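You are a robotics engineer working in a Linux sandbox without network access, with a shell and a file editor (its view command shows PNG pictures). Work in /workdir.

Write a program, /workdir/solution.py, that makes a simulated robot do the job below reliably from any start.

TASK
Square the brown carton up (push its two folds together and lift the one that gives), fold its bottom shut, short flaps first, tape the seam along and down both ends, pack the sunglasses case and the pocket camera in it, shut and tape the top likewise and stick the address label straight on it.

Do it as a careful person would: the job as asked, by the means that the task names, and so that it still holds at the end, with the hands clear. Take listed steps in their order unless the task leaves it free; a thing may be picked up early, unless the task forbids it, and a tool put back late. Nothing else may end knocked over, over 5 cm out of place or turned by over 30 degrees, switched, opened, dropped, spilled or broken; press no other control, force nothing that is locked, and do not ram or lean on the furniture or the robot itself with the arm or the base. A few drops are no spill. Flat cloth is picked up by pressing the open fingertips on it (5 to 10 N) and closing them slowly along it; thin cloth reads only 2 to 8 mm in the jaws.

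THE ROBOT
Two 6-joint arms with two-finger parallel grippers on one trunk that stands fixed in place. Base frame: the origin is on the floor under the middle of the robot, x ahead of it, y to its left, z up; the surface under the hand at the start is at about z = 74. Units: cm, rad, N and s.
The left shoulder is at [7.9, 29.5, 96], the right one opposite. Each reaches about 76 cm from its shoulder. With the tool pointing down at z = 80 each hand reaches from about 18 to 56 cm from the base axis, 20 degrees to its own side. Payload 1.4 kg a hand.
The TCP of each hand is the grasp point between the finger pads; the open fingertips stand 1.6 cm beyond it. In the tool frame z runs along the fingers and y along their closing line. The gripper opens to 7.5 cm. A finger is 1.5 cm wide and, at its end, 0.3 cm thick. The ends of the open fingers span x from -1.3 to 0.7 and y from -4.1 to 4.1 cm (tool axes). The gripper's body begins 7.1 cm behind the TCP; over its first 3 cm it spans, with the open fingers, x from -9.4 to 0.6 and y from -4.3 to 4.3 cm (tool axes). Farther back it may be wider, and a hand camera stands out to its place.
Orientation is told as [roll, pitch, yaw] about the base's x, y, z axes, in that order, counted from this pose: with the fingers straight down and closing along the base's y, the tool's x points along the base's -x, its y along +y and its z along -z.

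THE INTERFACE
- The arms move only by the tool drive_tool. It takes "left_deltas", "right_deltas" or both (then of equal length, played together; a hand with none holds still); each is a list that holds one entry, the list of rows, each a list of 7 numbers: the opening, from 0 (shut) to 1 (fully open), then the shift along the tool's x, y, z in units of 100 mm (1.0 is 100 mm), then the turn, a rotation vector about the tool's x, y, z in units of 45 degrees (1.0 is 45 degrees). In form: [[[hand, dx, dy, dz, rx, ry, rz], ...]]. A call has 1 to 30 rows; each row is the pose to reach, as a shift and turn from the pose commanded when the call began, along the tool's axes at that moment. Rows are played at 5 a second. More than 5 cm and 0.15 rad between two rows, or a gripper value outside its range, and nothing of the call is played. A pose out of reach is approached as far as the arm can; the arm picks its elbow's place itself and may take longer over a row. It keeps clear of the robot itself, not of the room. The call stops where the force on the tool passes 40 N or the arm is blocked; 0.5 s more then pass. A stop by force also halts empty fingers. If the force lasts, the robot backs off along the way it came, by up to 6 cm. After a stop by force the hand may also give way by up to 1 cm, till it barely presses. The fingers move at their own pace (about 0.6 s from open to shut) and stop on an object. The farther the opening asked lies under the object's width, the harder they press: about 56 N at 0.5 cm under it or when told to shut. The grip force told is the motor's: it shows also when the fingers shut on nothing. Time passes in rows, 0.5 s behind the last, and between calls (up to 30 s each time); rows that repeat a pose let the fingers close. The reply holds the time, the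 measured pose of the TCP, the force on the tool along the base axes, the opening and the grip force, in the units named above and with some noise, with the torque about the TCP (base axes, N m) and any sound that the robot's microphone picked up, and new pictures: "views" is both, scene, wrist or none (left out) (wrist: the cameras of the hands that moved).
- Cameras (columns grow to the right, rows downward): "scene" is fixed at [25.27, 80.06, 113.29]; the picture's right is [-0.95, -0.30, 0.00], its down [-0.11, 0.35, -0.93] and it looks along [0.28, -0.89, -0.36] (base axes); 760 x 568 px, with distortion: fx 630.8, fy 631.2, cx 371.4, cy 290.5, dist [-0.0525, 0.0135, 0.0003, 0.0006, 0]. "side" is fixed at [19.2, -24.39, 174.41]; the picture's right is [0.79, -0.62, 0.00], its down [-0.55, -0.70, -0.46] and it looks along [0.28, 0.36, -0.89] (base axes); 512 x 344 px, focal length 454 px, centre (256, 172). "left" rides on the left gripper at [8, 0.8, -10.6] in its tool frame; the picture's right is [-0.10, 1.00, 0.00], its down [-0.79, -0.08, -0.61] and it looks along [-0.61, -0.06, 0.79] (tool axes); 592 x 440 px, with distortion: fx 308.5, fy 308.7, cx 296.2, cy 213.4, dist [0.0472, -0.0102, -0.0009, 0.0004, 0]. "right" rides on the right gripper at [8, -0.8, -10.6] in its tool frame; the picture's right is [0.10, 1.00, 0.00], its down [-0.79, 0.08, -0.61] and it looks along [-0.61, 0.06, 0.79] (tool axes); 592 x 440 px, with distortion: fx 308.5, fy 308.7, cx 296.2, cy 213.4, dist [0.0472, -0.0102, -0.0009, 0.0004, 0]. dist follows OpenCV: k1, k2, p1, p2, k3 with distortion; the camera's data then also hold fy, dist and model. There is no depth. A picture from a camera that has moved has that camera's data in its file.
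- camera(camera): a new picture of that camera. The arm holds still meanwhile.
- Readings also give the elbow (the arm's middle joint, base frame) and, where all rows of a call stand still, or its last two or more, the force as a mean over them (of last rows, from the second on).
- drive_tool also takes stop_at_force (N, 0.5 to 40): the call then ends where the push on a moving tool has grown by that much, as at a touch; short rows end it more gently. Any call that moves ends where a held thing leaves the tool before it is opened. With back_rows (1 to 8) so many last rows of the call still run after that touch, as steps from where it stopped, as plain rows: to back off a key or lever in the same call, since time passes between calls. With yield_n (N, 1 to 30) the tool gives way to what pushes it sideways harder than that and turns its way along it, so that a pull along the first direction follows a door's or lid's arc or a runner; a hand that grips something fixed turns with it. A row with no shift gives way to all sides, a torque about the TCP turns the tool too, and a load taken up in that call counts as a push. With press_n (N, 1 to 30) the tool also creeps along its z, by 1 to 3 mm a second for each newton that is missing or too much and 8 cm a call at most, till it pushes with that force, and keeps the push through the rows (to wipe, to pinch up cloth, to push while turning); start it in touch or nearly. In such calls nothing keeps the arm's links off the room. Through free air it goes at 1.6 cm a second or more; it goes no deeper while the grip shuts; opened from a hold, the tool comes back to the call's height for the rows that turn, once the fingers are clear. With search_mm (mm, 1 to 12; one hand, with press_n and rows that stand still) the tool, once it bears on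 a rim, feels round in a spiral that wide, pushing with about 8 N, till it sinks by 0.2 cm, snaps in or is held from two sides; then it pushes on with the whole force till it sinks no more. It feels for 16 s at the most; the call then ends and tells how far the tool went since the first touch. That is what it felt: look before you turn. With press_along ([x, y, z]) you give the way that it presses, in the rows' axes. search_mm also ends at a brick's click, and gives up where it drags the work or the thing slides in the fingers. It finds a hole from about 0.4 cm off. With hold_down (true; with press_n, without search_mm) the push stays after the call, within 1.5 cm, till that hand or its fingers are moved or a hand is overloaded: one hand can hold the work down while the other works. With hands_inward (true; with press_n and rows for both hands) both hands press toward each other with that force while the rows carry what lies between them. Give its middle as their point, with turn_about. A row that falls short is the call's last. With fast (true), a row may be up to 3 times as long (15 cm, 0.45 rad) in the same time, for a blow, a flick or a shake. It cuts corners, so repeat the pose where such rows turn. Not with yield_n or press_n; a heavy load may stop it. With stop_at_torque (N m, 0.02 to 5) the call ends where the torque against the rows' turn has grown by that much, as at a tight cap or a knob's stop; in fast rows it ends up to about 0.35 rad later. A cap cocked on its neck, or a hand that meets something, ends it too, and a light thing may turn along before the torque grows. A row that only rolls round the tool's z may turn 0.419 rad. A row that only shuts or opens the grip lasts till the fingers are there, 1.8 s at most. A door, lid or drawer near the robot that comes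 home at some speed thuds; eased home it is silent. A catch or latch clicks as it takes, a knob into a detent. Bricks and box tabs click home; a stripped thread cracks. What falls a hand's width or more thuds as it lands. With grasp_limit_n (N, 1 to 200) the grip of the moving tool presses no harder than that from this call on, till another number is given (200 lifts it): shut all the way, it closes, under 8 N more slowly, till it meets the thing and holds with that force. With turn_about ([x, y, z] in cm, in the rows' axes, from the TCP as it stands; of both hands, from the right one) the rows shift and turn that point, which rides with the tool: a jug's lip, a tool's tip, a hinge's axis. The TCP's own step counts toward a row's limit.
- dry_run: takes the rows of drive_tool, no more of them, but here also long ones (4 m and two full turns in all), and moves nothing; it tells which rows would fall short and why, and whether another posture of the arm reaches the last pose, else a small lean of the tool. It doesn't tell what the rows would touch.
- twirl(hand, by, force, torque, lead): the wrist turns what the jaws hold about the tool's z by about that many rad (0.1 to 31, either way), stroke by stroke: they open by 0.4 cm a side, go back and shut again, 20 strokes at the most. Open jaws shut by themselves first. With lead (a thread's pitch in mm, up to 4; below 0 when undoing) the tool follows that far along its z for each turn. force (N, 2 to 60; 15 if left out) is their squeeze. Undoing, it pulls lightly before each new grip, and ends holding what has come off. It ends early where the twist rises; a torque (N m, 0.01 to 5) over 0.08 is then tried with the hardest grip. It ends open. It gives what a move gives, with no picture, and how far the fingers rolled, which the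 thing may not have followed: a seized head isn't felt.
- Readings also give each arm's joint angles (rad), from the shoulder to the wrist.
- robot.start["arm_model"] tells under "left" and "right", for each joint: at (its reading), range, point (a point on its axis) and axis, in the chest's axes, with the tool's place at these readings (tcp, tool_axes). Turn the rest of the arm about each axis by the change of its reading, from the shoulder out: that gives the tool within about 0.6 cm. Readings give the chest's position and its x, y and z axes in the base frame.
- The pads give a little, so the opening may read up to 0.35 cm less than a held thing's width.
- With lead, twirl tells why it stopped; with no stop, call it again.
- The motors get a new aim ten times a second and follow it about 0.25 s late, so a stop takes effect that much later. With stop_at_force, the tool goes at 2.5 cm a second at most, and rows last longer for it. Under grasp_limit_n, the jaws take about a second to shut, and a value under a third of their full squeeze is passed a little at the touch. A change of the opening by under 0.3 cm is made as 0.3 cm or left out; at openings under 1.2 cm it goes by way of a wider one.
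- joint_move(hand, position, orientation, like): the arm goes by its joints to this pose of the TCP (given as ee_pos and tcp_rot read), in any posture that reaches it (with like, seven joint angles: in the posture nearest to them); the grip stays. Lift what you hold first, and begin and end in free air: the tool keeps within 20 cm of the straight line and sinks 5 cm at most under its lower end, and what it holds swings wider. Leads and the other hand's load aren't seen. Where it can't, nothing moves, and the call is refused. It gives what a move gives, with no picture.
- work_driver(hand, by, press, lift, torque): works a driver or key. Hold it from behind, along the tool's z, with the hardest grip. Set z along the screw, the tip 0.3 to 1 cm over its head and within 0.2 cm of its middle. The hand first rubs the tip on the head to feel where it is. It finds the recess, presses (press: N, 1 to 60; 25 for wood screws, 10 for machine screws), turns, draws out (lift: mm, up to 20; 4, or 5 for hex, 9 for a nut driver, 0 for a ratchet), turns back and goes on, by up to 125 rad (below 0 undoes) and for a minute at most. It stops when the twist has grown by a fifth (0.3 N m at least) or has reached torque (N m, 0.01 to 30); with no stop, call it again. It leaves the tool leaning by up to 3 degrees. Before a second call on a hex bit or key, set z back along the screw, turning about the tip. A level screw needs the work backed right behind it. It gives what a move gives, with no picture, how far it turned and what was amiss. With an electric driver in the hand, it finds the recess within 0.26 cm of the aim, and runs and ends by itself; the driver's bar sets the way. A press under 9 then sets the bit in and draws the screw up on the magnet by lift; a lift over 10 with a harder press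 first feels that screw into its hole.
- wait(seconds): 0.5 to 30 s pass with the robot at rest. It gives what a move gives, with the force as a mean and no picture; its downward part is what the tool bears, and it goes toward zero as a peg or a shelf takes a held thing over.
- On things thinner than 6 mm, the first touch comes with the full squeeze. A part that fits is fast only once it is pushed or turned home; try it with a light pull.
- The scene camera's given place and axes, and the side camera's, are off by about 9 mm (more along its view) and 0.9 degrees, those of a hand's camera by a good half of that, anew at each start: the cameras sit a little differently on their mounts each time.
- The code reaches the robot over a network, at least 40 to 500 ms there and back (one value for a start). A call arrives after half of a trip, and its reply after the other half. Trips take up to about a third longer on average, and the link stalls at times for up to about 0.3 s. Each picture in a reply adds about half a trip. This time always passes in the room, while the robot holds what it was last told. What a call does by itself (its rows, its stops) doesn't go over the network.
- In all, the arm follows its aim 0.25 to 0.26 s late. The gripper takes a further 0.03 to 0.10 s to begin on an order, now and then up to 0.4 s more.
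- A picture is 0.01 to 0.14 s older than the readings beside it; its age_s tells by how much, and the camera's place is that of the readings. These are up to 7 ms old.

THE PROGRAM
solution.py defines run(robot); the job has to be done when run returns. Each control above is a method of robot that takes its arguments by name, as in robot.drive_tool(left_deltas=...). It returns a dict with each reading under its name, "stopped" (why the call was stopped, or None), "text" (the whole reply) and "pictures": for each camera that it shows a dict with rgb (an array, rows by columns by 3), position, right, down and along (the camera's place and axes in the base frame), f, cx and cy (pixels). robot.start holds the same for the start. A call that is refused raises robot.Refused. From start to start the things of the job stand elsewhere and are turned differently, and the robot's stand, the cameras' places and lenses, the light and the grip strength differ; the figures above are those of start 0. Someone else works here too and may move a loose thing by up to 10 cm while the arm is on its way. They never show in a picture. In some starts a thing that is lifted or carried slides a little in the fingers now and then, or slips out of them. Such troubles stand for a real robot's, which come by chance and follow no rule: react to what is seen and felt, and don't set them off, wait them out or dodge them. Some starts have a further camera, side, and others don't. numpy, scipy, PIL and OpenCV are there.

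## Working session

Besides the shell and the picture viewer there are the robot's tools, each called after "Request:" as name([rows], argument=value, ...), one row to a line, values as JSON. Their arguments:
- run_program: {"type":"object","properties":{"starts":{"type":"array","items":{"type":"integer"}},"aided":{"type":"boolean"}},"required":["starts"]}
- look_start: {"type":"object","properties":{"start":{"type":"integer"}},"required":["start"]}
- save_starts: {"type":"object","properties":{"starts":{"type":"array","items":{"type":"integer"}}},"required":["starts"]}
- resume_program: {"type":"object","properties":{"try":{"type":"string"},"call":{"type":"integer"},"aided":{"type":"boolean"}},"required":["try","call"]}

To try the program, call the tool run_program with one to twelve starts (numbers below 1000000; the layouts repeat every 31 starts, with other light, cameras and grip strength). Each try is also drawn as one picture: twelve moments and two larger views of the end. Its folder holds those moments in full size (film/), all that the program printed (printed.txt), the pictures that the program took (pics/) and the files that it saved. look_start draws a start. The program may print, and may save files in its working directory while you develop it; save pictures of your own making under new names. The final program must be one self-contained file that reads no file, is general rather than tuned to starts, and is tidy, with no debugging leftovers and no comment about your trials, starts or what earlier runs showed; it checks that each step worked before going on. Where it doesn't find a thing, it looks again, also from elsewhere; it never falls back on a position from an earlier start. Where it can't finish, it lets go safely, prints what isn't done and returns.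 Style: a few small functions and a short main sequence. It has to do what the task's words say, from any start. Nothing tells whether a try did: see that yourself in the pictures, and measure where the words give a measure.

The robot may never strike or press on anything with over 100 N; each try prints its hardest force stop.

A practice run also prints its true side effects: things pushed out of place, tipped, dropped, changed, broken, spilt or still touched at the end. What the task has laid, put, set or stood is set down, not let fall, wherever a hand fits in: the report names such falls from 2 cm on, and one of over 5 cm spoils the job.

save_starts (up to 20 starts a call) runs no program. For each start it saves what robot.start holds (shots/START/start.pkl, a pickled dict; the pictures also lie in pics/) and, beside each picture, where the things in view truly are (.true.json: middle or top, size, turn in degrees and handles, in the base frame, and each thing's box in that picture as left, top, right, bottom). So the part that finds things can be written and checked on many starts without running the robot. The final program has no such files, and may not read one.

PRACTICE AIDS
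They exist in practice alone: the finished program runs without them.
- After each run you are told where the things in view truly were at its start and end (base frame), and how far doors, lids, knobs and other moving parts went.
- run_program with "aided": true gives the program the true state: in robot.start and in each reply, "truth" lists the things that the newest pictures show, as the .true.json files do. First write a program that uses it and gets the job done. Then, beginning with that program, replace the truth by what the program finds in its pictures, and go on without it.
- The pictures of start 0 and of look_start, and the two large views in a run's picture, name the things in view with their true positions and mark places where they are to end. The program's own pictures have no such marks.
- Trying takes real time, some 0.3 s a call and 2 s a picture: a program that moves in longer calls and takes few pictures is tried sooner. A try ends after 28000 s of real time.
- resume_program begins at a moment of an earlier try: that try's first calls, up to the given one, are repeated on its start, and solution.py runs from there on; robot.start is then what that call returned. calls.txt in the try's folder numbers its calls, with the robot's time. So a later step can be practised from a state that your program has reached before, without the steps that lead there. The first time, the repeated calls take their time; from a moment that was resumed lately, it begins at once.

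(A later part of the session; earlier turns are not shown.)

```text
truly, parts that move: brown carton left bottom flap turns from 90 (shut) to 0 (open) degrees: 0 at the start, 0 to 147.9 on the way, 89.7 at the end; brown carton left wall turns from 90 (shut) to 0 (open) degrees: 2 at the start, 2 to 135 on the way, 89.7 at the end; brown carton front bottom flap turns from 90 (shut) to 0 (open) degrees: 0 at the start, -3.8 to 90.4 on the way, 90 at the end; brown carton left top flap turns from 90 (shut) to 0 (open) degrees: 0 at the start, 0 to 138.2 on the way, 90 at the end; brown carton front top flap turns from 90 (shut) to 0 (open) degrees: 0 at the start, -2.1 to 90.3 on the way, 90.3 at the end; brown carton back bottom flap turns from 90 (shut) to 0 (open) degrees: 0 at the start, -10.8 to 90.3 on the way, 90 at the end; brown carton back wall turns from 90 (shut) to 0 (open) degrees: 178 at the start, 45 to 178 on the way, 90.3 at the end; brown carton right bottom flap turns from 90 (shut) to 0 (open) degrees: -0 at the start, -0 to 148.6 on the way, 89.7 at the end
pack_case: stopped in row 10 (right hand): the held thing left the tool; the commanded pose is now the measured one
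The carton is packed, taped and labelled.

start 217: the program ran to its end; ended at 1916 s after 1156 calls; force stops 0; side effects: none; picture: runs/094_start217/film.png
truly, at the start (base frame, cm): brown carton middle [47.4, 25.4, 74.2], turned -90.0 degrees; sunglasses case middle [64.2, -14.2, 77.1], turned 96.0 degrees; brown carton inside top [42.9, 25.4, 81.3], turned -90.0 degrees; pocket camera middle [72.4, -13.3, 76.9], turned 96.0 degrees; address label middle [52.4, -15.5, 82.7], turned 96.0 degrees; brown carton back bottom flap middle [38.7, 11.4, 75.1], turned to 0.0 degrees (shut 90.0, open 0.0); brown carton front bottom flap middle [38.7, 25.4, 74.2], turned to 0.0 degrees (shut 90.0, open 0.0); brown carton left bottom flap middle [39.1, 28.4, 74.8], turned to 0.0 degrees (shut 90.0, open 0.0); brown carton back wall middle [47.4, 11.4, 75.1], turned to 178.0 degrees (shut 90.0, open 0.0); brown carton left wall middle [47.4, 28.4, 74.8], turned to 2.0 degrees (shut 90.0, open 0.0); brown carton back top flap middle [56.0, 11.4, 75.1], turned to 0.0 degrees (shut 90.0, open 0.0); brown carton right top flap middle [55.6, 8.4, 74.4], turned to -0.0 degrees (shut 90.0, open 0.0); brown carton front top flap middle [56.0, 25.4, 74.2], turned to 0.0 degrees (shut 90.0, open 0.0); brown carton left top flap middle [55.6, 28.4, 74.8], turned to 0.0 degrees (shut 90.0, open 0.0); label feeder middle [49.9, -15.8, 78.9], turned 96.0 degrees
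truly, at the end (base frame, cm): brown carton middle [54.0, 7.2, 79.2], turned -95.0 degrees; sunglasses case middle [43.2, 9.7, 76.6], turned 85.0 degrees; brown carton inside top [46.8, 7.8, 74.8], turned -95.0 degrees; pocket camera middle [50.2, 8.7, 76.4], turned 85.0 degrees; address label middle [49.2, 7.1, 84.5], turned -7.0 degrees; brown carton back top flap middle [43.2, 8.0, 84.3], turned to 90.2 degrees (shut 90.0, open 0.0); brown carton back wall middle [39.7, 8.3, 79.2], turned to 90.5 degrees (shut 90.0, open 0.0); brown carton left top flap middle [47.4, 14.3, 83.9], turned to 89.9 degrees (shut 90.0, open 0.0); brown carton right top flap middle [46.2, 1.2, 83.9], turned to 89.9 degrees (shut 90.0, open 0.0); brown carton front top flap middle [50.4, 7.5, 84.3], turned to 90.3 degrees (shut 90.0, open 0.0); brown carton left wall middle [47.7, 17.9, 79.2], turned to 89.5 degrees (shut 90.0, open 0.0); brown carton right wall middle [46.0, -2.4, 79.2], turned to 89.5 degrees (shut 90.0, open 0.0); label feeder middle [49.9, -15.8, 78.9], turned 97.0 degrees; brown carton back bottom flap middle [43.2, 8.0, 74.2], turned to 90.0 degrees (shut 90.0, open 0.0); brown carton left bottom flap middle [47.4, 14.3, 74.5], turned to 89.7 degrees (shut 90.0, open 0.0); brown carton front bottom flap middle [50.4, 7.5, 74.2], turned to 90.0 degrees (shut 90.0, open 0.0)
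truly, parts that move: brown carton back bottom flap turns from 90 (shut) to 0 (open) degrees: 0 at the start, -6 to 90.3 on the way, 90 at the end; brown carton front bottom flap turns from 90 (shut) to 0 (open) degrees: 0 at the start, -4.3 to 90.4 on the way, 90 at the end; brown carton left bottom flap turns from 90 (shut) to 0 (open) degrees: 0 at the start, 0 to 147.2 on the way, 89.7 at the end; brown carton back wall turns from 90 (shut) to 0 (open) degrees: 178 at the start, 45 to 178 on the way, 90.5 at the end; brown carton left wall turns from 90 (shut) to 0 (open) degrees: 2 at the start, 2 to 135 on the way, 89.5 at the end; brown carton back top flap turns from 90 (shut) to 0 (open) degrees: 0 at the start, -1.2 to 90.3 on the way, 90.2 at the end; brown carton right top flap turns from 90 (shut) to 0 (open) degrees: -0 at the start, -0 to 147.1 on the way, 89.9 at the end; brown carton front top flap turns from 90 (shut) to 0 (open) degrees: 0 at the start, -3 to 90.3 on the way, 90.3 at the end
pack_camera: the fingers did not get round the camera
pack_camera: the fingers did not get round the camera
pack_camera: the fingers did not get round the camera
The carton is packed, taped and labelled.

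start 210: the program ran to its end; ended at 1745 s after 1043 calls; force stops 0; side effects: none; picture: runs/094_start210/film.png
truly, at the start (base frame, cm): brown carton middle [40.7, 20.4, 74.2], turned -93.0 degrees; sunglasses case middle [49.4, -22.3, 77.1], turned 116.0 degrees; brown carton inside top [36.3, 20.7, 81.3], turned -93.0 degrees; pocket camera middle [56.9, -18.6, 76.9], turned 116.0 degrees; address label middle [38.9, -27.5, 82.7], turned 116.0 degrees; brown carton back bottom flap middle [31.3, 7.0, 75.1], turned to 0.0 degrees (shut 90.0, open 0.0); brown carton front bottom flap middle [32.1, 20.9, 74.2], turned to 0.0 degrees (shut 90.0, open 0.0); brown carton left bottom flap middle [32.7, 23.9, 74.8], turned to 0.0 degrees (shut 90.0, open 0.0); brown carton back wall middle [39.9, 6.4, 75.1], turned to 178.0 degrees (shut 90.0, open 0.0); brown carton left wall middle [40.9, 23.4, 74.8], turned to 2.0 degrees (shut 90.0, open 0.0); brown carton right wall middle [39.7, 3.4, 74.4], turned to 2.0 degrees (shut 90.0, open 0.0); label feeder middle [36.5, -28.7, 78.9], turned 116.0 degrees; brown carton back top flap middle [48.5, 5.9, 75.1], turned to 0.0 degrees (shut 90.0, open 0.0); brown carton front top flap middle [49.3, 19.9, 74.2], turned to 0.0 degrees (shut 90.0, open 0.0); brown carton left top flap middle [49.1, 22.9, 74.8], turned to 0.0 degrees (shut 90.0, open 0.0); brown carton right top flap middle [47.9, 3.0, 74.4], turned to -0.0 degrees (shut 90.0, open 0.0)
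truly, at the end (base frame, cm): brown carton middle [44.8, -0.6, 79.2], turned -128.0 degrees; sunglasses case middle [36.5, 6.6, 76.6], turned 53.0 degrees; brown carton inside top [39.2, 3.8, 74.8], turned -128.0 degrees; pocket camera middle [42.6, 2.2, 76.4], turned 51.0 degrees; address label middle [37.5, 5.6, 84.5], turned 140.0 degrees; brown carton back top flap middle [36.3, 6.0, 84.3], turned to 90.2 degrees (shut 90.0, open 0.0); brown carton right top flap middle [35.0, -1.4, 83.9], turned to 89.9 degrees (shut 90.0, open 0.0); brown carton back wall middle [33.5, 8.2, 79.2], turned to 90.4 degrees (shut 90.0, open 0.0); brown carton left top flap middle [43.2, 9.0, 83.9], turned to 89.9 degrees (shut 90.0, open 0.0); brown carton right wall middle [32.8, -4.2, 79.2], turned to 89.6 degrees (shut 90.0, open 0.0); brown carton front top flap middle [42.0, 1.6, 84.3], turned to 90.2 degrees (shut 90.0, open 0.0); label feeder middle [36.5, -28.7, 78.9], turned 116.0 degrees; brown carton left wall middle [45.4, 11.8, 79.2], turned to 89.6 degrees (shut 90.0, open 0.0); brown carton back bottom flap middle [36.3, 6.0, 74.2], turned to 90.0 degrees (shut 90.0, open 0.0); brown carton left bottom flap middle [43.2, 9.0, 74.5], turned to 89.7 degrees (shut 90.0, open 0.0); lost property board middle [45.4, -24.3, 74.6], turned 116.0 degrees
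truly, parts that move: brown carton back bottom flap turns from 90 (shut) to 0 (open) degrees: 0 at the start, -13 to 90.3 on the way, 90 at the end; brown carton front bottom flap turns from 90 (shut) to 0 (open) degrees: 0 at the start, 0 to 90.4 on the way, 90 at the end; brown carton left bottom flap turns from 90 (shut) to 0 (open) degrees: 0 at the start, 0 to 147.3 on the way, 89.7 at the end; brown carton back wall turns from 90 (shut) to 0 (open) degrees: 178 at the start, 45 to 178 on the way, 90.4 at the end; brown carton left wall turns from 90 (shut) to 0 (open) degrees: 2 at the start, 2 to 135 on the way, 89.6 at the end; brown carton right wall turns from 90 (shut) to 0 (open) degrees: 2 at the start, 2 to 135 on the way, 89.6 at the end; brown carton back top flap turns from 90 (shut) to 0 (open) degrees: 0 at the start, -1.9 to 90.3 on the way, 90.2 at the end; brown carton front top flap turns from 90 (shut) to 0 (open) degrees: 0 at the start, -3.2 to 90.3 on the way, 90.2 at the end
pack_case: the fingers did not get round the case
The carton is packed, taped and labelled.

start 209: the program ran to its end; ended at 1702 s after 1051 calls; force stops 1, the hardest at 40 N; side effects: none; picture: runs/094_start209/film.png
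truly, at the start (base frame, cm): brown carton middle [51.2, 27.0, 74.2], turned -80.0 degrees; sunglasses case middle [56.6, -16.9, 77.1], turned 104.0 degrees; brown carton inside top [46.8, 26.2, 81.3], turned -80.0 degrees; pocket camera middle [64.6, -14.9, 76.9], turned 104.0 degrees; address label middle [45.2, -19.8, 82.7], turned 104.0 degrees; brown carton left bottom flap middle [42.5, 28.5, 74.8], turned to 0.0 degrees (shut 90.0, open 0.0); brown carton front bottom flap middle [42.7, 25.5, 74.2], turned to 0.0 degrees (shut 90.0, open 0.0); brown carton back bottom flap middle [45.3, 11.7, 75.1], turned to 0.0 degrees (shut 90.0, open 0.0); brown carton left wall middle [50.7, 30.0, 74.8], turned to 2.0 degrees (shut 90.0, open 0.0); brown carton right bottom flap middle [46.2, 8.8, 74.4], turned to -0.0 degrees (shut 90.0, open 0.0); label feeder middle [42.6, -20.5, 78.9], turned 104.0 degrees; brown carton back wall middle [53.7, 13.3, 75.1], turned to 178.0 degrees (shut 90.0, open 0.0); brown carton right wall middle [54.3, 10.3, 74.4], turned to 2.0 degrees (shut 90.0, open 0.0); brown carton left top flap middle [58.8, 31.5, 74.8], turned to 0.0 degrees (shut 90.0, open 0.0); brown carton front top flap middle [59.7, 28.6, 74.2], turned to 0.0 degrees (shut 90.0, open 0.0); blue tape gun middle [51.2, 47.7, 78.1], turned 1.0 degrees
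truly, at the end (base frame, cm): brown carton middle [46.7, 9.4, 79.2], turned -131.0 degrees; sunglasses case middle [39.0, 17.2, 76.6], turned -132.0 degrees; brown carton inside top [41.3, 14.1, 74.8], turned -131.0 degrees; pocket camera middle [45.3, 13.2, 76.3], turned -135.0 degrees; address label middle [39.6, 16.3, 84.5], turned 137.0 degrees; brown carton back top flap middle [38.6, 16.5, 84.3], turned to 90.2 degrees (shut 90.0, open 0.0); brown carton right top flap middle [36.9, 9.2, 83.9], turned to 89.9 degrees (shut 90.0, open 0.0); brown carton back wall middle [35.9, 18.8, 79.2], turned to 90.4 degrees (shut 90.0, open 0.0); brown carton front top flap middle [44.0, 11.7, 84.3], turned to 90.2 degrees (shut 90.0, open 0.0); brown carton right wall middle [34.6, 6.5, 79.2], turned to 89.6 degrees (shut 90.0, open 0.0); brown carton left top flap middle [45.7, 19.1, 83.9], turned to 89.9 degrees (shut 90.0, open 0.0); label feeder middle [42.6, -20.5, 78.9], turned 104.0 degrees; brown carton back bottom flap middle [38.6, 16.5, 74.2], turned to 90.0 degrees (shut 90.0, open 0.0); brown carton left wall middle [48.0, 21.8, 79.2], turned to 89.6 degrees (shut 90.0, open 0.0); brown carton front bottom flap middle [44.0, 11.7, 74.2], turned to 90.0 degrees (shut 90.0, open 0.0); brown carton left bottom flap middle [45.7, 19.1, 74.5], turned to 89.7 degrees (shut 90.0, open 0.0)
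truly, parts that move: brown carton left bottom flap turns from 90 (shut) to 0 (open) degrees: 0 at the start, 0 to 146.4 on the way, 89.7 at the end; brown carton front bottom flap turns from 90 (shut) to 0 (open) degrees: 0 at the start, 0 to 90.4 on the way, 90 at the end; brown carton back bottom flap turns from 90 (shut) to 0 (open) degrees: 0 at the start, -7.5 to 90.3 on the way, 90 at the end; brown carton left wall turns from 90 (shut) to 0 (open) degrees: 2 at the start, 2 to 135 on the way, 89.6 at the end; brown carton right bottom flap turns from 90 (shut) to 0 (open) degrees: -0 at the start, -0 to 148.9 on the way, 89.7 at the end; brown carton back wall turns from 90 (shut) to 0 (open) degrees: 178 at the start, 45 to 178 on the way, 90.4 at the end; brown carton right wall turns from 90 (shut) to 0 (open) degrees: 2 at the start, 2 to 135 on the way, 89.6 at the end; brown carton left top flap turns from 90 (shut) to 0 (open) degrees: 0 at the start, 0 to 138.2 on the way, 89.9 at the end
square_up: stopped in row 7 (right hand): the force on the tool passed its limit at 40 N (the readings are from after the stop); the commanded pose is now the measured one
The carton is packed, taped and labelled.

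start 208: the program ran to its end; ended at 1532 s after 979 calls; force stops 0; side effects: none; picture: runs/094_start208/film.png
truly, at the start (base frame, cm): brown carton middle [37.5, 17.0, 74.2], turned -109.0 degrees; sunglasses case middle [41.8, -22.9, 77.1], turned 114.0 degrees; brown carton inside top [33.3, 18.4, 81.3], turned -109.0 degrees; pocket camera middle [49.4, -19.5, 76.9], turned 114.0 degrees; address label middle [31.0, -27.6, 82.7], turned 114.0 degrees; label feeder middle [28.7, -28.7, 78.9], turned 114.0 degrees; brown carton left bottom flap middle [30.6, 22.5, 74.8], turned to 0.0 degrees (shut 90.0, open 0.0); brown carton front bottom flap middle [29.3, 19.8, 74.2], turned to 0.0 degrees (shut 90.0, open 0.0); brown carton left wall middle [38.4, 19.9, 74.8], turned to 2.0 degrees (shut 90.0, open 0.0); brown carton back bottom flap middle [24.9, 6.5, 75.1], turned to 0.0 degrees (shut 90.0, open 0.0); brown carton back wall middle [33.0, 3.8, 75.1], turned to 178.0 degrees (shut 90.0, open 0.0); brown carton left top flap middle [46.3, 17.3, 74.8], turned to 0.0 degrees (shut 90.0, open 0.0); brown carton front top flap middle [45.7, 14.3, 74.2], turned to 0.0 degrees (shut 90.0, open 0.0); brown carton back top flap middle [41.2, 1.0, 75.1], turned to 0.0 degrees (shut 90.0, open 0.0); brown carton right top flap middle [39.9, -1.7, 74.4], turned to -0.0 degrees (shut 90.0, open 0.0); lost property board middle [37.7, -24.7, 74.6], turned 114.0 degrees
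truly, at the end (base frame, cm): brown carton middle [43.1, -0.8, 79.2], turned -129.0 degrees; sunglasses case middle [35.0, 6.6, 76.6], turned 51.0 degrees; brown carton inside top [37.5, 3.7, 74.8], turned -129.0 degrees; pocket camera middle [41.1, 2.1, 76.4], turned 52.0 degrees; address label middle [35.7, 5.2, 84.5], turned 141.0 degrees; brown carton back top flap middle [34.6, 5.9, 84.3], turned to 90.2 degrees (shut 90.0, open 0.0); brown carton right top flap middle [33.3, -1.5, 83.9], turned to 89.9 degrees (shut 90.0, open 0.0); brown carton back wall middle [31.8, 8.1, 79.2], turned to 90.3 degrees (shut 90.0, open 0.0); brown carton left top flap middle [41.6, 8.8, 83.9], turned to 89.9 degrees (shut 90.0, open 0.0); label feeder middle [28.7, -28.7, 78.9], turned 114.0 degrees; brown carton right wall middle [31.1, -4.3, 79.2], turned to 89.7 degrees (shut 90.0, open 0.0); brown carton front top flap middle [40.3, 1.4, 84.3], turned to 90.2 degrees (shut 90.0, open 0.0); brown carton left wall middle [43.8, 11.6, 79.2], turned to 89.7 degrees (shut 90.0, open 0.0); brown carton back bottom flap middle [34.6, 5.9, 74.2], turned to 90.0 degrees (shut 90.0, open 0.0); lost property board middle [37.7, -24.7, 74.6], turned 114.0 degrees; brown carton left bottom flap middle [41.6, 8.8, 74.5], turned to 89.7 degrees (shut 90.0, open 0.0)
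truly, parts that move: brown carton left bottom flap turns from 90 (shut) to 0 (open) degrees: 0 at the start, 0 to 147.3 on the way, 89.7 at the end; brown carton front bottom flap turns from 90 (shut) to 0 (open) degrees: 0 at the start, -2.4 to 90.3 on the way, 90 at the end; brown carton left wall turns from 90 (shut) to 0 (open) degrees: 2 at the start, 2 to 135 on the way, 89.7 at the end; brown carton back bottom flap turns from 90 (shut) to 0 (open) degrees: 0 at the start, -24.6 to 90.4 on the way, 90 at the end; brown carton back wall turns from 90 (shut) to 0 (open) degrees: 178 at the start, 45 to 178 on the way, 90.3 at the end; brown carton left top flap turns from 90 (shut) to 0 (open) degrees: 0 at the start, 0 to 138.2 on the way, 89.9 at the end; brown carton front top flap turns from 90 (shut) to 0 (open) degrees: 0 at the start, -3.1 to 90.4 on the way, 90.2 at the end; brown carton back top flap turns from 90 (shut) to 0 (open) degrees: 0 at the start, -0.7 to 90.3 on the way, 90.2 at the end
The carton is packed, taped and labelled.

start 203: the program ran to its end; ended at 1877 s after 971 calls; force stops 0; side effects: none; picture: runs/094_start203/film.png
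truly, at the start (base frame, cm): brown carton middle [49.5, 20.3, 74.2], turned -92.0 degrees; sunglasses case middle [41.3, -28.2, 77.1], turned -28.0 degrees; brown carton inside top [45.1, 20.5, 81.3], turned -92.0 degrees; pocket camera middle [37.4, -35.6, 76.9], turned -28.0 degrees; address label middle [46.9, -17.8, 82.7], turned -28.0 degrees; brown carton back bottom flap middle [40.5, 6.6, 75.1], turned to 0.0 degrees (shut 90.0, open 0.0); brown carton right bottom flap middle [40.8, 3.6, 74.4], turned to -0.0 degrees (shut 90.0, open 0.0); label feeder middle [48.1, -15.5, 78.9], turned -28.0 degrees; brown carton front bottom flap middle [40.9, 20.6, 74.2], turned to 0.0 degrees (shut 90.0, open 0.0); brown carton left bottom flap middle [41.4, 23.6, 74.8], turned to 0.0 degrees (shut 90.0, open 0.0); lost property board middle [43.5, -24.3, 74.6], turned -28.0 degrees; brown carton back wall middle [49.1, 6.4, 75.1], turned to 178.0 degrees (shut 90.0, open 0.0); brown carton right wall middle [49.0, 3.3, 74.4], turned to 2.0 degrees (shut 90.0, open 0.0); brown carton left wall middle [49.6, 23.4, 74.8], turned to 2.0 degrees (shut 90.0, open 0.0); brown carton back top flap middle [57.7, 6.1, 75.1], turned to 0.0 degrees (shut 90.0, open 0.0); brown carton front top flap middle [58.2, 20.1, 74.2], turned to 0.0 degrees (shut 90.0, open 0.0)
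truly, at the end (base frame, cm): brown carton middle [44.6, -0.6, 79.2], turned -134.0 degrees; sunglasses case middle [37.4, 7.9, 76.6], turned -133.0 degrees; brown carton inside top [39.4, 4.4, 74.8], turned -134.0 degrees; pocket camera middle [43.1, 3.0, 76.4], turned -135.0 degrees; address label middle [41.0, 2.6, 84.5], turned -43.0 degrees; brown carton back top flap middle [36.7, 6.8, 84.3], turned to 90.2 degrees (shut 90.0, open 0.0); brown carton right top flap middle [34.8, -0.4, 83.9], turned to 90.0 degrees (shut 90.0, open 0.0); brown carton back wall middle [34.2, 9.3, 79.2], turned to 90.4 degrees (shut 90.0, open 0.0); brown carton left top flap middle [44.0, 9.1, 83.9], turned to 90.0 degrees (shut 90.0, open 0.0); brown carton right wall middle [32.3, -3.0, 79.2], turned to 89.6 degrees (shut 90.0, open 0.0); brown carton front top flap middle [42.0, 1.9, 84.3], turned to 90.3 degrees (shut 90.0, open 0.0); brown carton left wall middle [46.4, 11.7, 79.2], turned to 89.6 degrees (shut 90.0, open 0.0); brown carton back bottom flap middle [36.7, 6.8, 74.2], turned to 90.0 degrees (shut 90.0, open 0.0); label feeder middle [48.1, -15.5, 78.9], turned -28.0 degrees; brown carton left bottom flap middle [44.0, 9.1, 74.5], turned to 89.7 degrees (shut 90.0, open 0.0); lost property board middle [43.5, -24.3, 74.6], turned -28.0 degrees
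truly, parts that move: brown carton back bottom flap turns from 90 (shut) to 0 (open) degrees: 0 at the start, -25.8 to 90.3 on the way, 90 at the end; brown carton right bottom flap turns from 90 (shut) to 0 (open) degrees: -0 at the start, -0 to 148.5 on the way, 89.7 at the end; brown carton front bottom flap turns from 90 (shut) to 0 (open) degrees: 0 at the start, -3.6 to 90.4 on the way, 90 at the end; brown carton left bottom flap turns from 90 (shut) to 0 (open) degrees: 0 at the start, 0 to 147.8 on the way, 89.7 at the end; brown carton back wall turns from 90 (shut) to 0 (open) degrees: 178 at the start, 45 to 178 on the way, 90.4 at the end; brown carton right wall turns from 90 (shut) to 0 (open) degrees: 2 at the start, 2 to 135 on the way, 89.6 at the end; brown carton left wall turns from 90 (shut) to 0 (open) degrees: 2 at the start, 2 to 135 on the way, 89.6 at the end; brown carton back top flap turns from 90 (shut) to 0 (open) degrees: 0 at the start, -0.4 to 90.3 on the way, 90.2 at the end
The carton is packed, taped and labelled.

start 191: the program ran to its end; ended at 1591 s after 1006 calls; force stops 0; side effects: none; picture: runs/094_start191/film.png
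truly, at the start (base frame, cm): brown carton middle [46.2, 18.1, 74.2], turned -99.0 degrees; sunglasses case middle [48.9, -18.1, 77.1], turned 106.0 degrees; brown carton inside top [41.7, 18.8, 81.3], turned -99.0 degrees; pocket camera middle [56.9, -15.8, 76.9], turned 106.0 degrees; address label middle [37.6, -21.4, 82.7], turned 106.0 degrees; brown carton back bottom flap middle [35.5, 5.5, 75.1], turned to 0.0 degrees (shut 90.0, open 0.0); brown carton front bottom flap middle [37.6, 19.4, 74.2], turned to 0.0 degrees (shut 90.0, open 0.0); brown carton right bottom flap middle [35.5, 2.5, 74.4], turned to -0.0 degrees (shut 90.0, open 0.0); brown carton left bottom flap middle [38.5, 22.3, 74.8], turned to 0.0 degrees (shut 90.0, open 0.0); label feeder middle [35.1, -22.2, 78.9], turned 106.0 degrees; brown carton back wall middle [44.1, 4.3, 75.1], turned to 178.0 degrees (shut 90.0, open 0.0); brown carton right wall middle [43.6, 1.3, 74.4], turned to 2.0 degrees (shut 90.0, open 0.0); brown carton left wall middle [46.6, 21.1, 74.8], turned to 2.0 degrees (shut 90.0, open 0.0); brown carton back top flap middle [52.6, 3.0, 75.1], turned to 0.0 degrees (shut 90.0, open 0.0); brown carton right top flap middle [51.8, 0.0, 74.4], turned to -0.0 degrees (shut 90.0, open 0.0); brown carton front top flap middle [54.7, 16.8, 74.2], turned to 0.0 degrees (shut 90.0, open 0.0)
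truly, at the end (base frame, cm): brown carton middle [43.6, 4.8, 79.2], turned -129.0 degrees; sunglasses case middle [35.3, 12.4, 76.6], turned 51.0 degrees; pocket camera middle [41.4, 7.6, 76.4], turned 51.0 degrees; address label middle [39.8, 8.3, 84.5], turned 142.0 degrees; brown carton back top flap middle [35.2, 11.5, 84.3], turned to 90.2 degrees (shut 90.0, open 0.0); brown carton right top flap middle [33.9, 4.1, 83.9], turned to 90.0 degrees (shut 90.0, open 0.0); brown carton back wall middle [32.4, 13.8, 79.2], turned to 90.3 degrees (shut 90.0, open 0.0); brown carton left top flap middle [42.2, 14.4, 83.9], turned to 90.0 degrees (shut 90.0, open 0.0); brown carton front top flap middle [40.9, 7.0, 84.3], turned to 90.3 degrees (shut 90.0, open 0.0); label feeder middle [35.1, -22.2, 78.9], turned 106.0 degrees; brown carton right wall middle [31.6, 1.4, 79.2], turned to 89.7 degrees (shut 90.0, open 0.0); brown carton back bottom flap middle [35.2, 11.5, 74.2], turned to 90.0 degrees (shut 90.0, open 0.0); brown carton left wall middle [44.4, 17.2, 79.2], turned to 89.7 degrees (shut 90.0, open 0.0); brown carton left bottom flap middle [42.2, 14.4, 74.5], turned to 89.7 degrees (shut 90.0, open 0.0); brown carton front bottom flap middle [40.9, 7.0, 74.2], turned to 90.0 degrees (shut 90.0, open 0.0); lost property board middle [44.6, -19.4, 74.6], turned 106.0 degrees
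truly, parts that move: brown carton back bottom flap turns from 90 (shut) to 0 (open) degrees: 0 at the start, -6.1 to 90.3 on the way, 90 at the end; brown carton front bottom flap turns from 90 (shut) to 0 (open) degrees: 0 at the start, 0 to 90.4 on the way, 90 at the end; brown carton right bottom flap turns from 90 (shut) to 0 (open) degrees: -0 at the start, -0 to 148.4 on the way, 89.7 at the end; brown carton left bottom flap turns from 90 (shut) to 0 (open) degrees: 0 at the start, 0 to 147.8 on the way, 89.7 at the end; brown carton back wall turns from 90 (shut) to 0 (open) degrees: 178 at the start, 45 to 178 on the way, 90.3 at the end; brown carton right wall turns from 90 (shut) to 0 (open) degrees: 2 at the start, 2 to 135 on the way, 89.7 at the end; brown carton left wall turns from 90 (shut) to 0 (open) degrees: 2 at the start, 2 to 135 on the way, 89.7 at the end; brown carton back top flap turns from 90 (shut) to 0 (open) degrees: 0 at the start, -6.9 to 90.4 on the way, 90.2 at the end
pack_camera: the camera is not in the jaws
The carton is packed, taped and labelled.

start 188: the program ran to its end; ended at 1586 s after 973 calls; force stops 0; side effects: none; picture: runs/094_start188/film.png
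truly, at the start (base frame, cm): brown carton middle [42.5, 11.4, 74.2], turned -72.0 degrees; sunglasses case middle [41.4, -30.4, 77.1], turned -97.0 degrees; brown carton inside top [38.3, 10.0, 81.3], turned -72.0 degrees; pocket camera middle [33.2, -29.4, 76.9], turned -97.0 degrees; address label middle [53.1, -31.9, 82.7], turned -97.0 degrees; brown carton left bottom flap middle [33.7, 11.7, 74.8], turned to 0.0 degrees (shut 90.0, open 0.0); brown carton front bottom flap middle [34.3, 8.7, 74.2], turned to 0.0 degrees (shut 90.0, open 0.0); brown carton left wall middle [41.5, 14.2, 74.8], turned to 2.0 degrees (shut 90.0, open 0.0); brown carton back bottom flap middle [38.7, -4.6, 75.1], turned to 0.0 degrees (shut 90.0, open 0.0); lost property board middle [45.9, -31.0, 74.6], turned -97.0 degrees; brown carton back wall middle [46.9, -1.9, 75.1], turned to 178.0 degrees (shut 90.0, open 0.0); brown carton left top flap middle [49.4, 16.8, 74.8], turned to 0.0 degrees (shut 90.0, open 0.0); brown carton right bottom flap middle [40.0, -7.4, 74.4], turned to -0.0 degrees (shut 90.0, open 0.0); brown carton front top flap middle [50.7, 14.1, 74.2], turned to 0.0 degrees (shut 90.0, open 0.0); brown carton right wall middle [47.8, -4.8, 74.4], turned to 2.0 degrees (shut 90.0, open 0.0); label feeder middle [55.7, -32.2, 78.9], turned -97.0 degrees
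truly, at the end (base frame, cm): brown carton middle [43.8, -4.6, 79.2], turned -133.0 degrees; sunglasses case middle [36.3, 3.5, 76.6], turned 48.0 degrees; brown carton inside top [38.6, 0.2, 74.8], turned -133.0 degrees; pocket camera middle [41.9, -1.4, 76.4], turned 48.0 degrees; address label middle [39.9, -1.6, 84.5], turned -41.0 degrees; brown carton right top flap middle [34.1, -4.6, 83.9], turned to 90.0 degrees (shut 90.0, open 0.0); brown carton back top flap middle [35.9, 2.7, 84.3], turned to 90.2 degrees (shut 90.0, open 0.0); brown carton right wall middle [31.6, -7.2, 79.2], turned to 89.7 degrees (shut 90.0, open 0.0); brown carton back wall middle [33.3, 5.1, 79.2], turned to 90.3 degrees (shut 90.0, open 0.0); brown carton front top flap middle [41.2, -2.2, 84.3], turned to 90.3 degrees (shut 90.0, open 0.0); brown carton left top flap middle [43.0, 5.1, 83.9], turned to 90.0 degrees (shut 90.0, open 0.0); brown carton right bottom flap middle [34.1, -4.6, 74.5], turned to 89.7 degrees (shut 90.0, open 0.0); brown carton left wall middle [45.5, 7.7, 79.2], turned to 89.7 degrees (shut 90.0, open 0.0); brown carton back bottom flap middle [35.9, 2.7, 74.2], turned to 90.0 degrees (shut 90.0, open 0.0); brown carton left bottom flap middle [43.0, 5.1, 74.5], turned to 89.7 degrees (shut 90.0, open 0.0); brown carton front bottom flap middle [41.2, -2.2, 74.2], turned to 90.0 degrees (shut 90.0, open 0.0)
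truly, parts that move: brown carton left bottom flap turns from 90 (shut) to 0 (open) degrees: 0 at the start, 0 to 147.5 on the way, 89.7 at the end; brown carton front bottom flap turns from 90 (shut) to 0 (open) degrees: 0 at the start, -0.3 to 90.4 on the way, 90 at the end; brown carton left wall turns from 90 (shut) to 0 (open) degrees: 2 at the start, 2 to 135 on the way, 89.7 at the end; brown carton back bottom flap turns from 90 (shut) to 0 (open) degrees: 0 at the start, -4.8 to 90.3 on the way, 90 at the end; brown carton back wall turns from 90 (shut) to 0 (open) degrees: 178 at the start, 45 to 178 on the way, 90.3 at the end; brown carton left top flap turns from 90 (shut) to 0 (open) degrees: 0 at the start, 0 to 138.2 on the way, 90 at the end; brown carton right bottom flap turns from 90 (shut) to 0 (open) degrees: -0 at the start, -0.1 to 148.6 on the way, 89.7 at the end; brown carton front top flap turns from 90 (shut) to 0 (open) degrees: 0 at the start, -2.9 to 90.3 on the way, 90.3 at the end
The carton is packed, taped and labelled.

start 189: the program ran to its end; ended at 1746 s after 965 calls; force stops 0; side effects: none; picture: runs/094_start189/film.png
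truly, at the start (base frame, cm): brown carton middle [42.8, 20.1, 74.2], turned -99.0 degrees; sunglasses case middle [43.6, -20.8, 77.1], turned -95.0 degrees; brown carton inside top [38.4, 20.8, 81.3], turned -99.0 degrees; pocket camera middle [35.3, -20.1, 76.9], turned -95.0 degrees; address label middle [55.4, -21.7, 82.7], turned -95.0 degrees; brown carton left bottom flap middle [35.1, 24.3, 74.8], turned to 0.0 degrees (shut 90.0, open 0.0); brown carton front bottom flap middle [34.3, 21.4, 74.2], turned to 0.0 degrees (shut 90.0, open 0.0); brown carton left wall middle [43.3, 23.1, 74.8], turned to 2.0 degrees (shut 90.0, open 0.0); brown carton back bottom flap middle [32.2, 7.6, 75.1], turned to 0.0 degrees (shut 90.0, open 0.0); brown carton back wall middle [40.7, 6.3, 75.1], turned to 178.0 degrees (shut 90.0, open 0.0); brown carton right bottom flap middle [32.1, 4.5, 74.4], turned to -0.0 degrees (shut 90.0, open 0.0); brown carton left top flap middle [51.4, 21.8, 74.8], turned to 0.0 degrees (shut 90.0, open 0.0); brown carton front top flap middle [51.3, 18.8, 74.2], turned to 0.0 degrees (shut 90.0, open 0.0); brown carton right wall middle [40.3, 3.3, 74.4], turned to 2.0 degrees (shut 90.0, open 0.0); brown carton back top flap middle [49.2, 5.0, 75.1], turned to 0.0 degrees (shut 90.0, open 0.0); blue tape gun middle [45.5, 41.0, 78.1], turned 0.0 degrees
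truly, at the end (base frame, cm): brown carton middle [43.2, -1.1, 79.2], turned -129.0 degrees; sunglasses case middle [34.9, 6.7, 76.6], turned 51.0 degrees; pocket camera middle [41.0, 2.0, 76.4], turned 53.0 degrees; address label middle [39.1, 1.7, 84.5], turned -39.0 degrees; brown carton back top flap middle [34.7, 5.6, 84.3], turned to 90.2 degrees (shut 90.0, open 0.0); brown carton right top flap middle [33.4, -1.8, 83.9], turned to 90.0 degrees (shut 90.0, open 0.0); brown carton back wall middle [32.0, 7.8, 79.2], turned to 90.4 degrees (shut 90.0, open 0.0); brown carton left top flap middle [41.8, 8.5, 83.9], turned to 90.0 degrees (shut 90.0, open 0.0); brown carton right wall middle [31.2, -4.6, 79.2], turned to 89.6 degrees (shut 90.0, open 0.0); brown carton front top flap middle [40.4, 1.1, 84.3], turned to 90.3 degrees (shut 90.0, open 0.0); brown carton left wall middle [44.0, 11.3, 79.2], turned to 89.6 degrees (shut 90.0, open 0.0); brown carton back bottom flap middle [34.7, 5.6, 74.2], turned to 90.0 degrees (shut 90.0, open 0.0); brown carton left bottom flap middle [41.8, 8.5, 74.5], turned to 89.7 degrees (shut 90.0, open 0.0); brown carton front bottom flap middle [40.4, 1.1, 74.2], turned to 90.0 degrees (shut 90.0, open 0.0); lost property board middle [48.1, -21.1, 74.6], turned -95.0 degrees
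truly, parts that move: brown carton left bottom flap turns from 90 (shut) to 0 (open) degrees: 0 at the start, 0 to 147.2 on the way, 89.7 at the end; brown carton front bottom flap turns from 90 (shut) to 0 (open) degrees: 0 at the start, 0 to 90.3 on the way, 90 at the end; brown carton left wall turns from 90 (shut) to 0 (open) degrees: 2 at the start, 2 to 135 on the way, 89.6 at the end; brown carton back bottom flap turns from 90 (shut) to 0 (open) degrees: 0 at the start, -5.8 to 90.3 on the way, 90 at the end; brown carton back wall turns from 90 (shut) to 0 (open) degrees: 178 at the start, 45 to 178 on the way, 90.4 at the end; brown carton right bottom flap turns from 90 (shut) to 0 (open) degrees: -0 at the start, -0 to 147.7 on the way, 89.7 at the end; brown carton left top flap turns from 90 (shut) to 0 (open) degrees: 0 at the start, 0 to 138.2 on the way, 90 at the end; brown carton front top flap turns from 90 (shut) to 0 (open) degrees: 0 at the start, -1.4 to 90.3 on the way, 90.3 at the end
tape_seam: stopped in row 8 (left hand): the held thing left the tool; the commanded pose is now the measured one
The carton is packed, taped and labelled.

start 190: the program ran to its end; ended at 1700 s after 987 calls; force stops 0; side effects: none; picture: runs/094_start190/film.png
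truly, at the start (base frame, cm): brown carton middle [48.3, 29.8, 74.2], turned -84.0 degrees; sunglasses case middle [47.9, -11.4, 77.1], turned -92.0 degrees; brown carton inside top [43.9, 29.4, 81.3], turned -84.0 degrees; pocket camera middle [39.6, -11.0, 76.9], turned -92.0 degrees; address label middle [59.7, -11.9, 82.7], turned -92.0 degrees; brown carton front bottom flap middle [39.7, 28.9, 74.2], turned to 0.0 degrees (shut 90.0, open 0.0); brown carton left bottom flap middle [39.8, 32.0, 74.8], turned to 0.0 degrees (shut 90.0, open 0.0); brown carton back bottom flap middle [41.2, 15.0, 75.1], turned to 0.0 degrees (shut 90.0, open 0.0); brown carton right bottom flap middle [41.9, 12.1, 74.4], turned to -0.0 degrees (shut 90.0, open 0.0); brown carton left wall middle [48.0, 32.8, 74.8], turned to 2.0 degrees (shut 90.0, open 0.0); brown carton back wall middle [49.8, 15.9, 75.1], turned to 178.0 degrees (shut 90.0, open 0.0); brown carton right wall middle [50.1, 12.9, 74.4], turned to 2.0 degrees (shut 90.0, open 0.0); brown carton left top flap middle [56.2, 33.7, 74.8], turned to 0.0 degrees (shut 90.0, open 0.0); brown carton front top flap middle [56.9, 30.8, 74.2], turned to 0.0 degrees (shut 90.0, open 0.0); brown carton back top flap middle [58.4, 16.8, 75.1], turned to 0.0 degrees (shut 90.0, open 0.0); brown carton right top flap middle [58.3, 13.8, 74.4], turned to -0.0 degrees (shut 90.0, open 0.0)
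truly, at the end (base frame, cm): brown carton middle [43.8, 9.1, 79.2], turned -133.0 degrees; sunglasses case middle [36.9, 16.8, 76.6], turned 43.0 degrees; brown carton inside top [38.6, 13.9, 74.8], turned -133.0 degrees; pocket camera middle [42.0, 13.0, 76.3], turned 47.0 degrees; address label middle [40.1, 12.3, 84.5], turned -41.0 degrees; brown carton back top flap middle [35.9, 16.4, 84.3], turned to 90.2 degrees (shut 90.0, open 0.0); brown carton right top flap middle [34.0, 9.1, 83.9], turned to 90.0 degrees (shut 90.0, open 0.0); brown carton front top flap middle [41.2, 11.5, 84.3], turned to 90.3 degrees (shut 90.0, open 0.0); brown carton back wall middle [33.2, 18.8, 79.2], turned to 90.3 degrees (shut 90.0, open 0.0); brown carton left top flap middle [43.0, 18.8, 83.9], turned to 90.0 degrees (shut 90.0, open 0.0); brown carton right wall middle [31.6, 6.5, 79.2], turned to 89.7 degrees (shut 90.0, open 0.0); brown carton back bottom flap middle [35.9, 16.4, 74.2], turned to 90.0 degrees (shut 90.0, open 0.0); brown carton left wall middle [45.5, 21.4, 79.2], turned to 89.7 degrees (shut 90.0, open 0.0); brown carton front bottom flap middle [41.2, 11.5, 74.2], turned to 90.0 degrees (shut 90.0, open 0.0); brown carton left bottom flap middle [43.0, 18.8, 74.5], turned to 89.7 degrees (shut 90.0, open 0.0); lost property board middle [52.4, -11.6, 74.6], turned -92.0 degrees
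truly, parts that move: brown carton front bottom flap turns from 90 (shut) to 0 (open) degrees: 0 at the start, -3.3 to 90.4 on the way, 90 at the end; brown carton left bottom flap turns from 90 (shut) to 0 (open) degrees: 0 at the start, 0 to 147.5 on the way, 89.7 at the end; brown carton back bottom flap turns from 90 (shut) to 0 (open) degrees: 0 at the start, -7.3 to 90.3 on the way, 90 at the end; brown carton right bottom flap turns from 90 (shut) to 0 (open) degrees: -0 at the start, -0.1 to 147.6 on the way, 89.7 at the end; brown carton left wall turns from 90 (shut) to 0 (open) degrees: 2 at the start, 2 to 135 on the way, 89.7 at the end; brown carton back wall turns from 90 (shut) to 0 (open) degrees: 178 at the start, 45 to 178 on the way, 90.3 at the end; brown carton right wall turns from 90 (shut) to 0 (open) degrees: 2 at the start, 2 to 135 on the way, 89.7 at the end; brown carton left top flap turns from 90 (shut) to 0 (open) degrees: 0 at the start, 0 to 138.2 on the way, 90 at the end
pack_case: the case has been moved
The carton is packed, taped and labelled.
```

```bash
cd /workdir && cat dev/ends.py dev/unfold.py; python3 dev/ends.py 094; OMP_NUM_THREADS=1 timeout 500 python3 dev/unfold.py 094; ls runs/094_start189 runs/094_start189/film; ls runs/094_start189/pics | wc -l
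```

```text
import sys,glob,os
from PIL import Image, ImageDraw
import numpy as np
run=sys.argv[1]
ds=sorted(glob.glob(f'runs/{run}_start*'))
W,H=426,300
M=Image.new('RGB',(W*3,H*((len(ds)+2)//3)))
for i,d in enumerate(ds):
    f=sorted(glob.glob(d+'/film/11_*.png'))[0]
    im=Image.open(f).convert('RGB')
    print(d,f,im.size)
    im=im.resize((W,int(W*400/640)),Image.LANCZOS)
    ImageDraw.Draw(im).text((4,4),d[-8:],fill=(255,255,0))
    M.paste(im,(W*(i%3),H*(i//3)))
M.save(f'tmp/ends_{run}.png')
"""Unfolded views (near wall | top | far wall) after each taping."""
import sys,glob,os,json
sys.path.insert(0,'/workdir')
import importlib.util
spec=importlib.util.spec_from_file_location('S','/workdir/tmp/solution_083.py');S=importlib.util.module_from_spec(spec);spec.loader.exec_module(S)
from PIL import Image, ImageDraw
import numpy as np, cv2
from multiprocessing import Pool
class H:
    grey=None; errors=None; mount=S.Frame(S.ZERO,np.eye(3))
    def camera(self,r,e): return r
def load(f,h):
    p=json.load(open(f[:-4]+'.json')); p['rgb']=np.array(Image.open(f).convert('RGB')); return S.View(h,p)
PX=7
def patch(view,box,o,u,v,w,h):
    a,b=np.meshgrid((np.arange(int(w*PX))+.5)/PX,(np.arange(int(h*PX))+.5)/PX)
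    pts=box.p+(np.array(o)+a[...,None]*np.array(u)+b[...,None]*np.array(v))@box.R.T
    px=view.project(pts).astype(np.float32)
    im=cv2.remap(view.rgb,px[...,0],px[...,1],cv2.INTER_CUBIC).astype(float)
    return (im*np.array([190,150,100])/np.percentile(im.reshape(-1,3),60,axis=0)).clip(0,255).astype(np.uint8)
def pose(view,foot):
    g=S.level(40,6,S.TABLE+S.HIGH+foot,-42)
    box,shape,share=S.locate(S.carton_parts,g,[view],16,range(-30,31,6),[(0,90,90,90,90)],(1,1,1,1,1))
    def scene(n): return [S.block('card',box.child(S.nudge(n)),(-7.35,7.35),(-10.35,10.35),(-10.1-foot,0.35))]
    view.maps['card']=np.maximum(view.likeness('card'),view.likeness('tape'))
    n,sh=S.fit(scene,np.zeros(6),(1,1,1,3,3,3),[view])
    return box.child(S.nudge(n))
def one(d):
    fs=sorted(glob.glob(d+'/pics/*_right.png')+glob.glob(d+'/pics/*_left.png'),key=lambda f:int(os.path.basename(f).split('_')[0]))
    num=[int(os.path.basename(f).split('_')[0]) for f in fs]
    hs={'left':H(),'right':H()}
    for s in hs: load([f for f in fs if s in f][1],hs[s])
    ks=[k for k in range(2,len(fs)-2) if 'left' in fs[k] and num[k]-num[k-1]>40 and 'right' in fs[k-1] and num[k-1]-num[k-2]>5 and 'right' in fs[k+1]]
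    rows=[]
    for k,foot in zip(ks,(7,.35)):
        L,R=load(fs[k],hs['left']),load(fs[k+1],hs['right'])
        br=pose(R,foot)
        rows.append(np.hstack([patch(R,br,(-7.35,-10.35,-10.45),(0,0,1),(1,0,0),10.8,14.7),patch(R,br,(-7.35,-10.35,.35),(0,1,0),(1,0,0),20.7,14.7)]))
    return np.hstack([rows[0],np.zeros((rows[0].shape[0],4,3),np.uint8),rows[1]]),[num[k] for k in ks]
if __name__=='__main__':
    run=sys.argv[1]
    ds=sorted(glob.glob(f'runs/{run}_start*'))
    out=Pool(4).map(one,ds)
    h,w=out[0][0].shape[:2]
    M=Image.new('RGB',((w+14)*3,(h+16)*((len(ds)+2)//3)))
    for i,(d,(im,ks)) in enumerate(zip(ds,out)):
        M.paste(Image.fromarray(im),((w+14)*(i%3),(h+16)*(i//3)+14))
        ImageDraw.Draw(M).text(((w+14)*(i%3),(h+16)*(i//3)+2),d[-8:]+' '+str(ks))
    M.save(f'tmp/unfold_{run}.png')
runs/094_start187 runs/094_start187/film/11_1670s.png (640, 400)
runs/094_start188 runs/094_start188/film/11_1586s.png (640, 400)
runs/094_start189 runs/094_start189/film/11_1746s.png (640, 400)
runs/094_start190 runs/094_start190/film/11_1700s.png (640, 400)
runs/094_start191 runs/094_start191/film/11_1591s.png (640, 400)
runs/094_start203 runs/094_start203/film/11_1877s.png (640, 400)
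runs/094_start208 runs/094_start208/film/11_1532s.png (640, 400)
runs/094_start209 runs/094_start209/film/11_1702s.png (640, 400)
runs/094_start210 runs/094_start210/film/11_1745s.png (640, 400)
runs/094_start211 runs/094_start211/film/11_1658s.png (640, 400)
runs/094_start212 runs/094_start212/film/11_1543s.png (640, 400)
runs/094_start217 runs/094_start217/film/11_1916s.png (640, 400)
runs/094_start189:
calls.txt
film
film.png
pics
printed.txt
solution.py

runs/094_start189/film:
00_0s.png
01_49s.png
02_85s.png
03_149s.png
04_251s.png
05_418s.png
06_599s.png
07_823s.png
08_1020s.png
09_1276s.png
10_1489s.png
11_1746s.png
256
```

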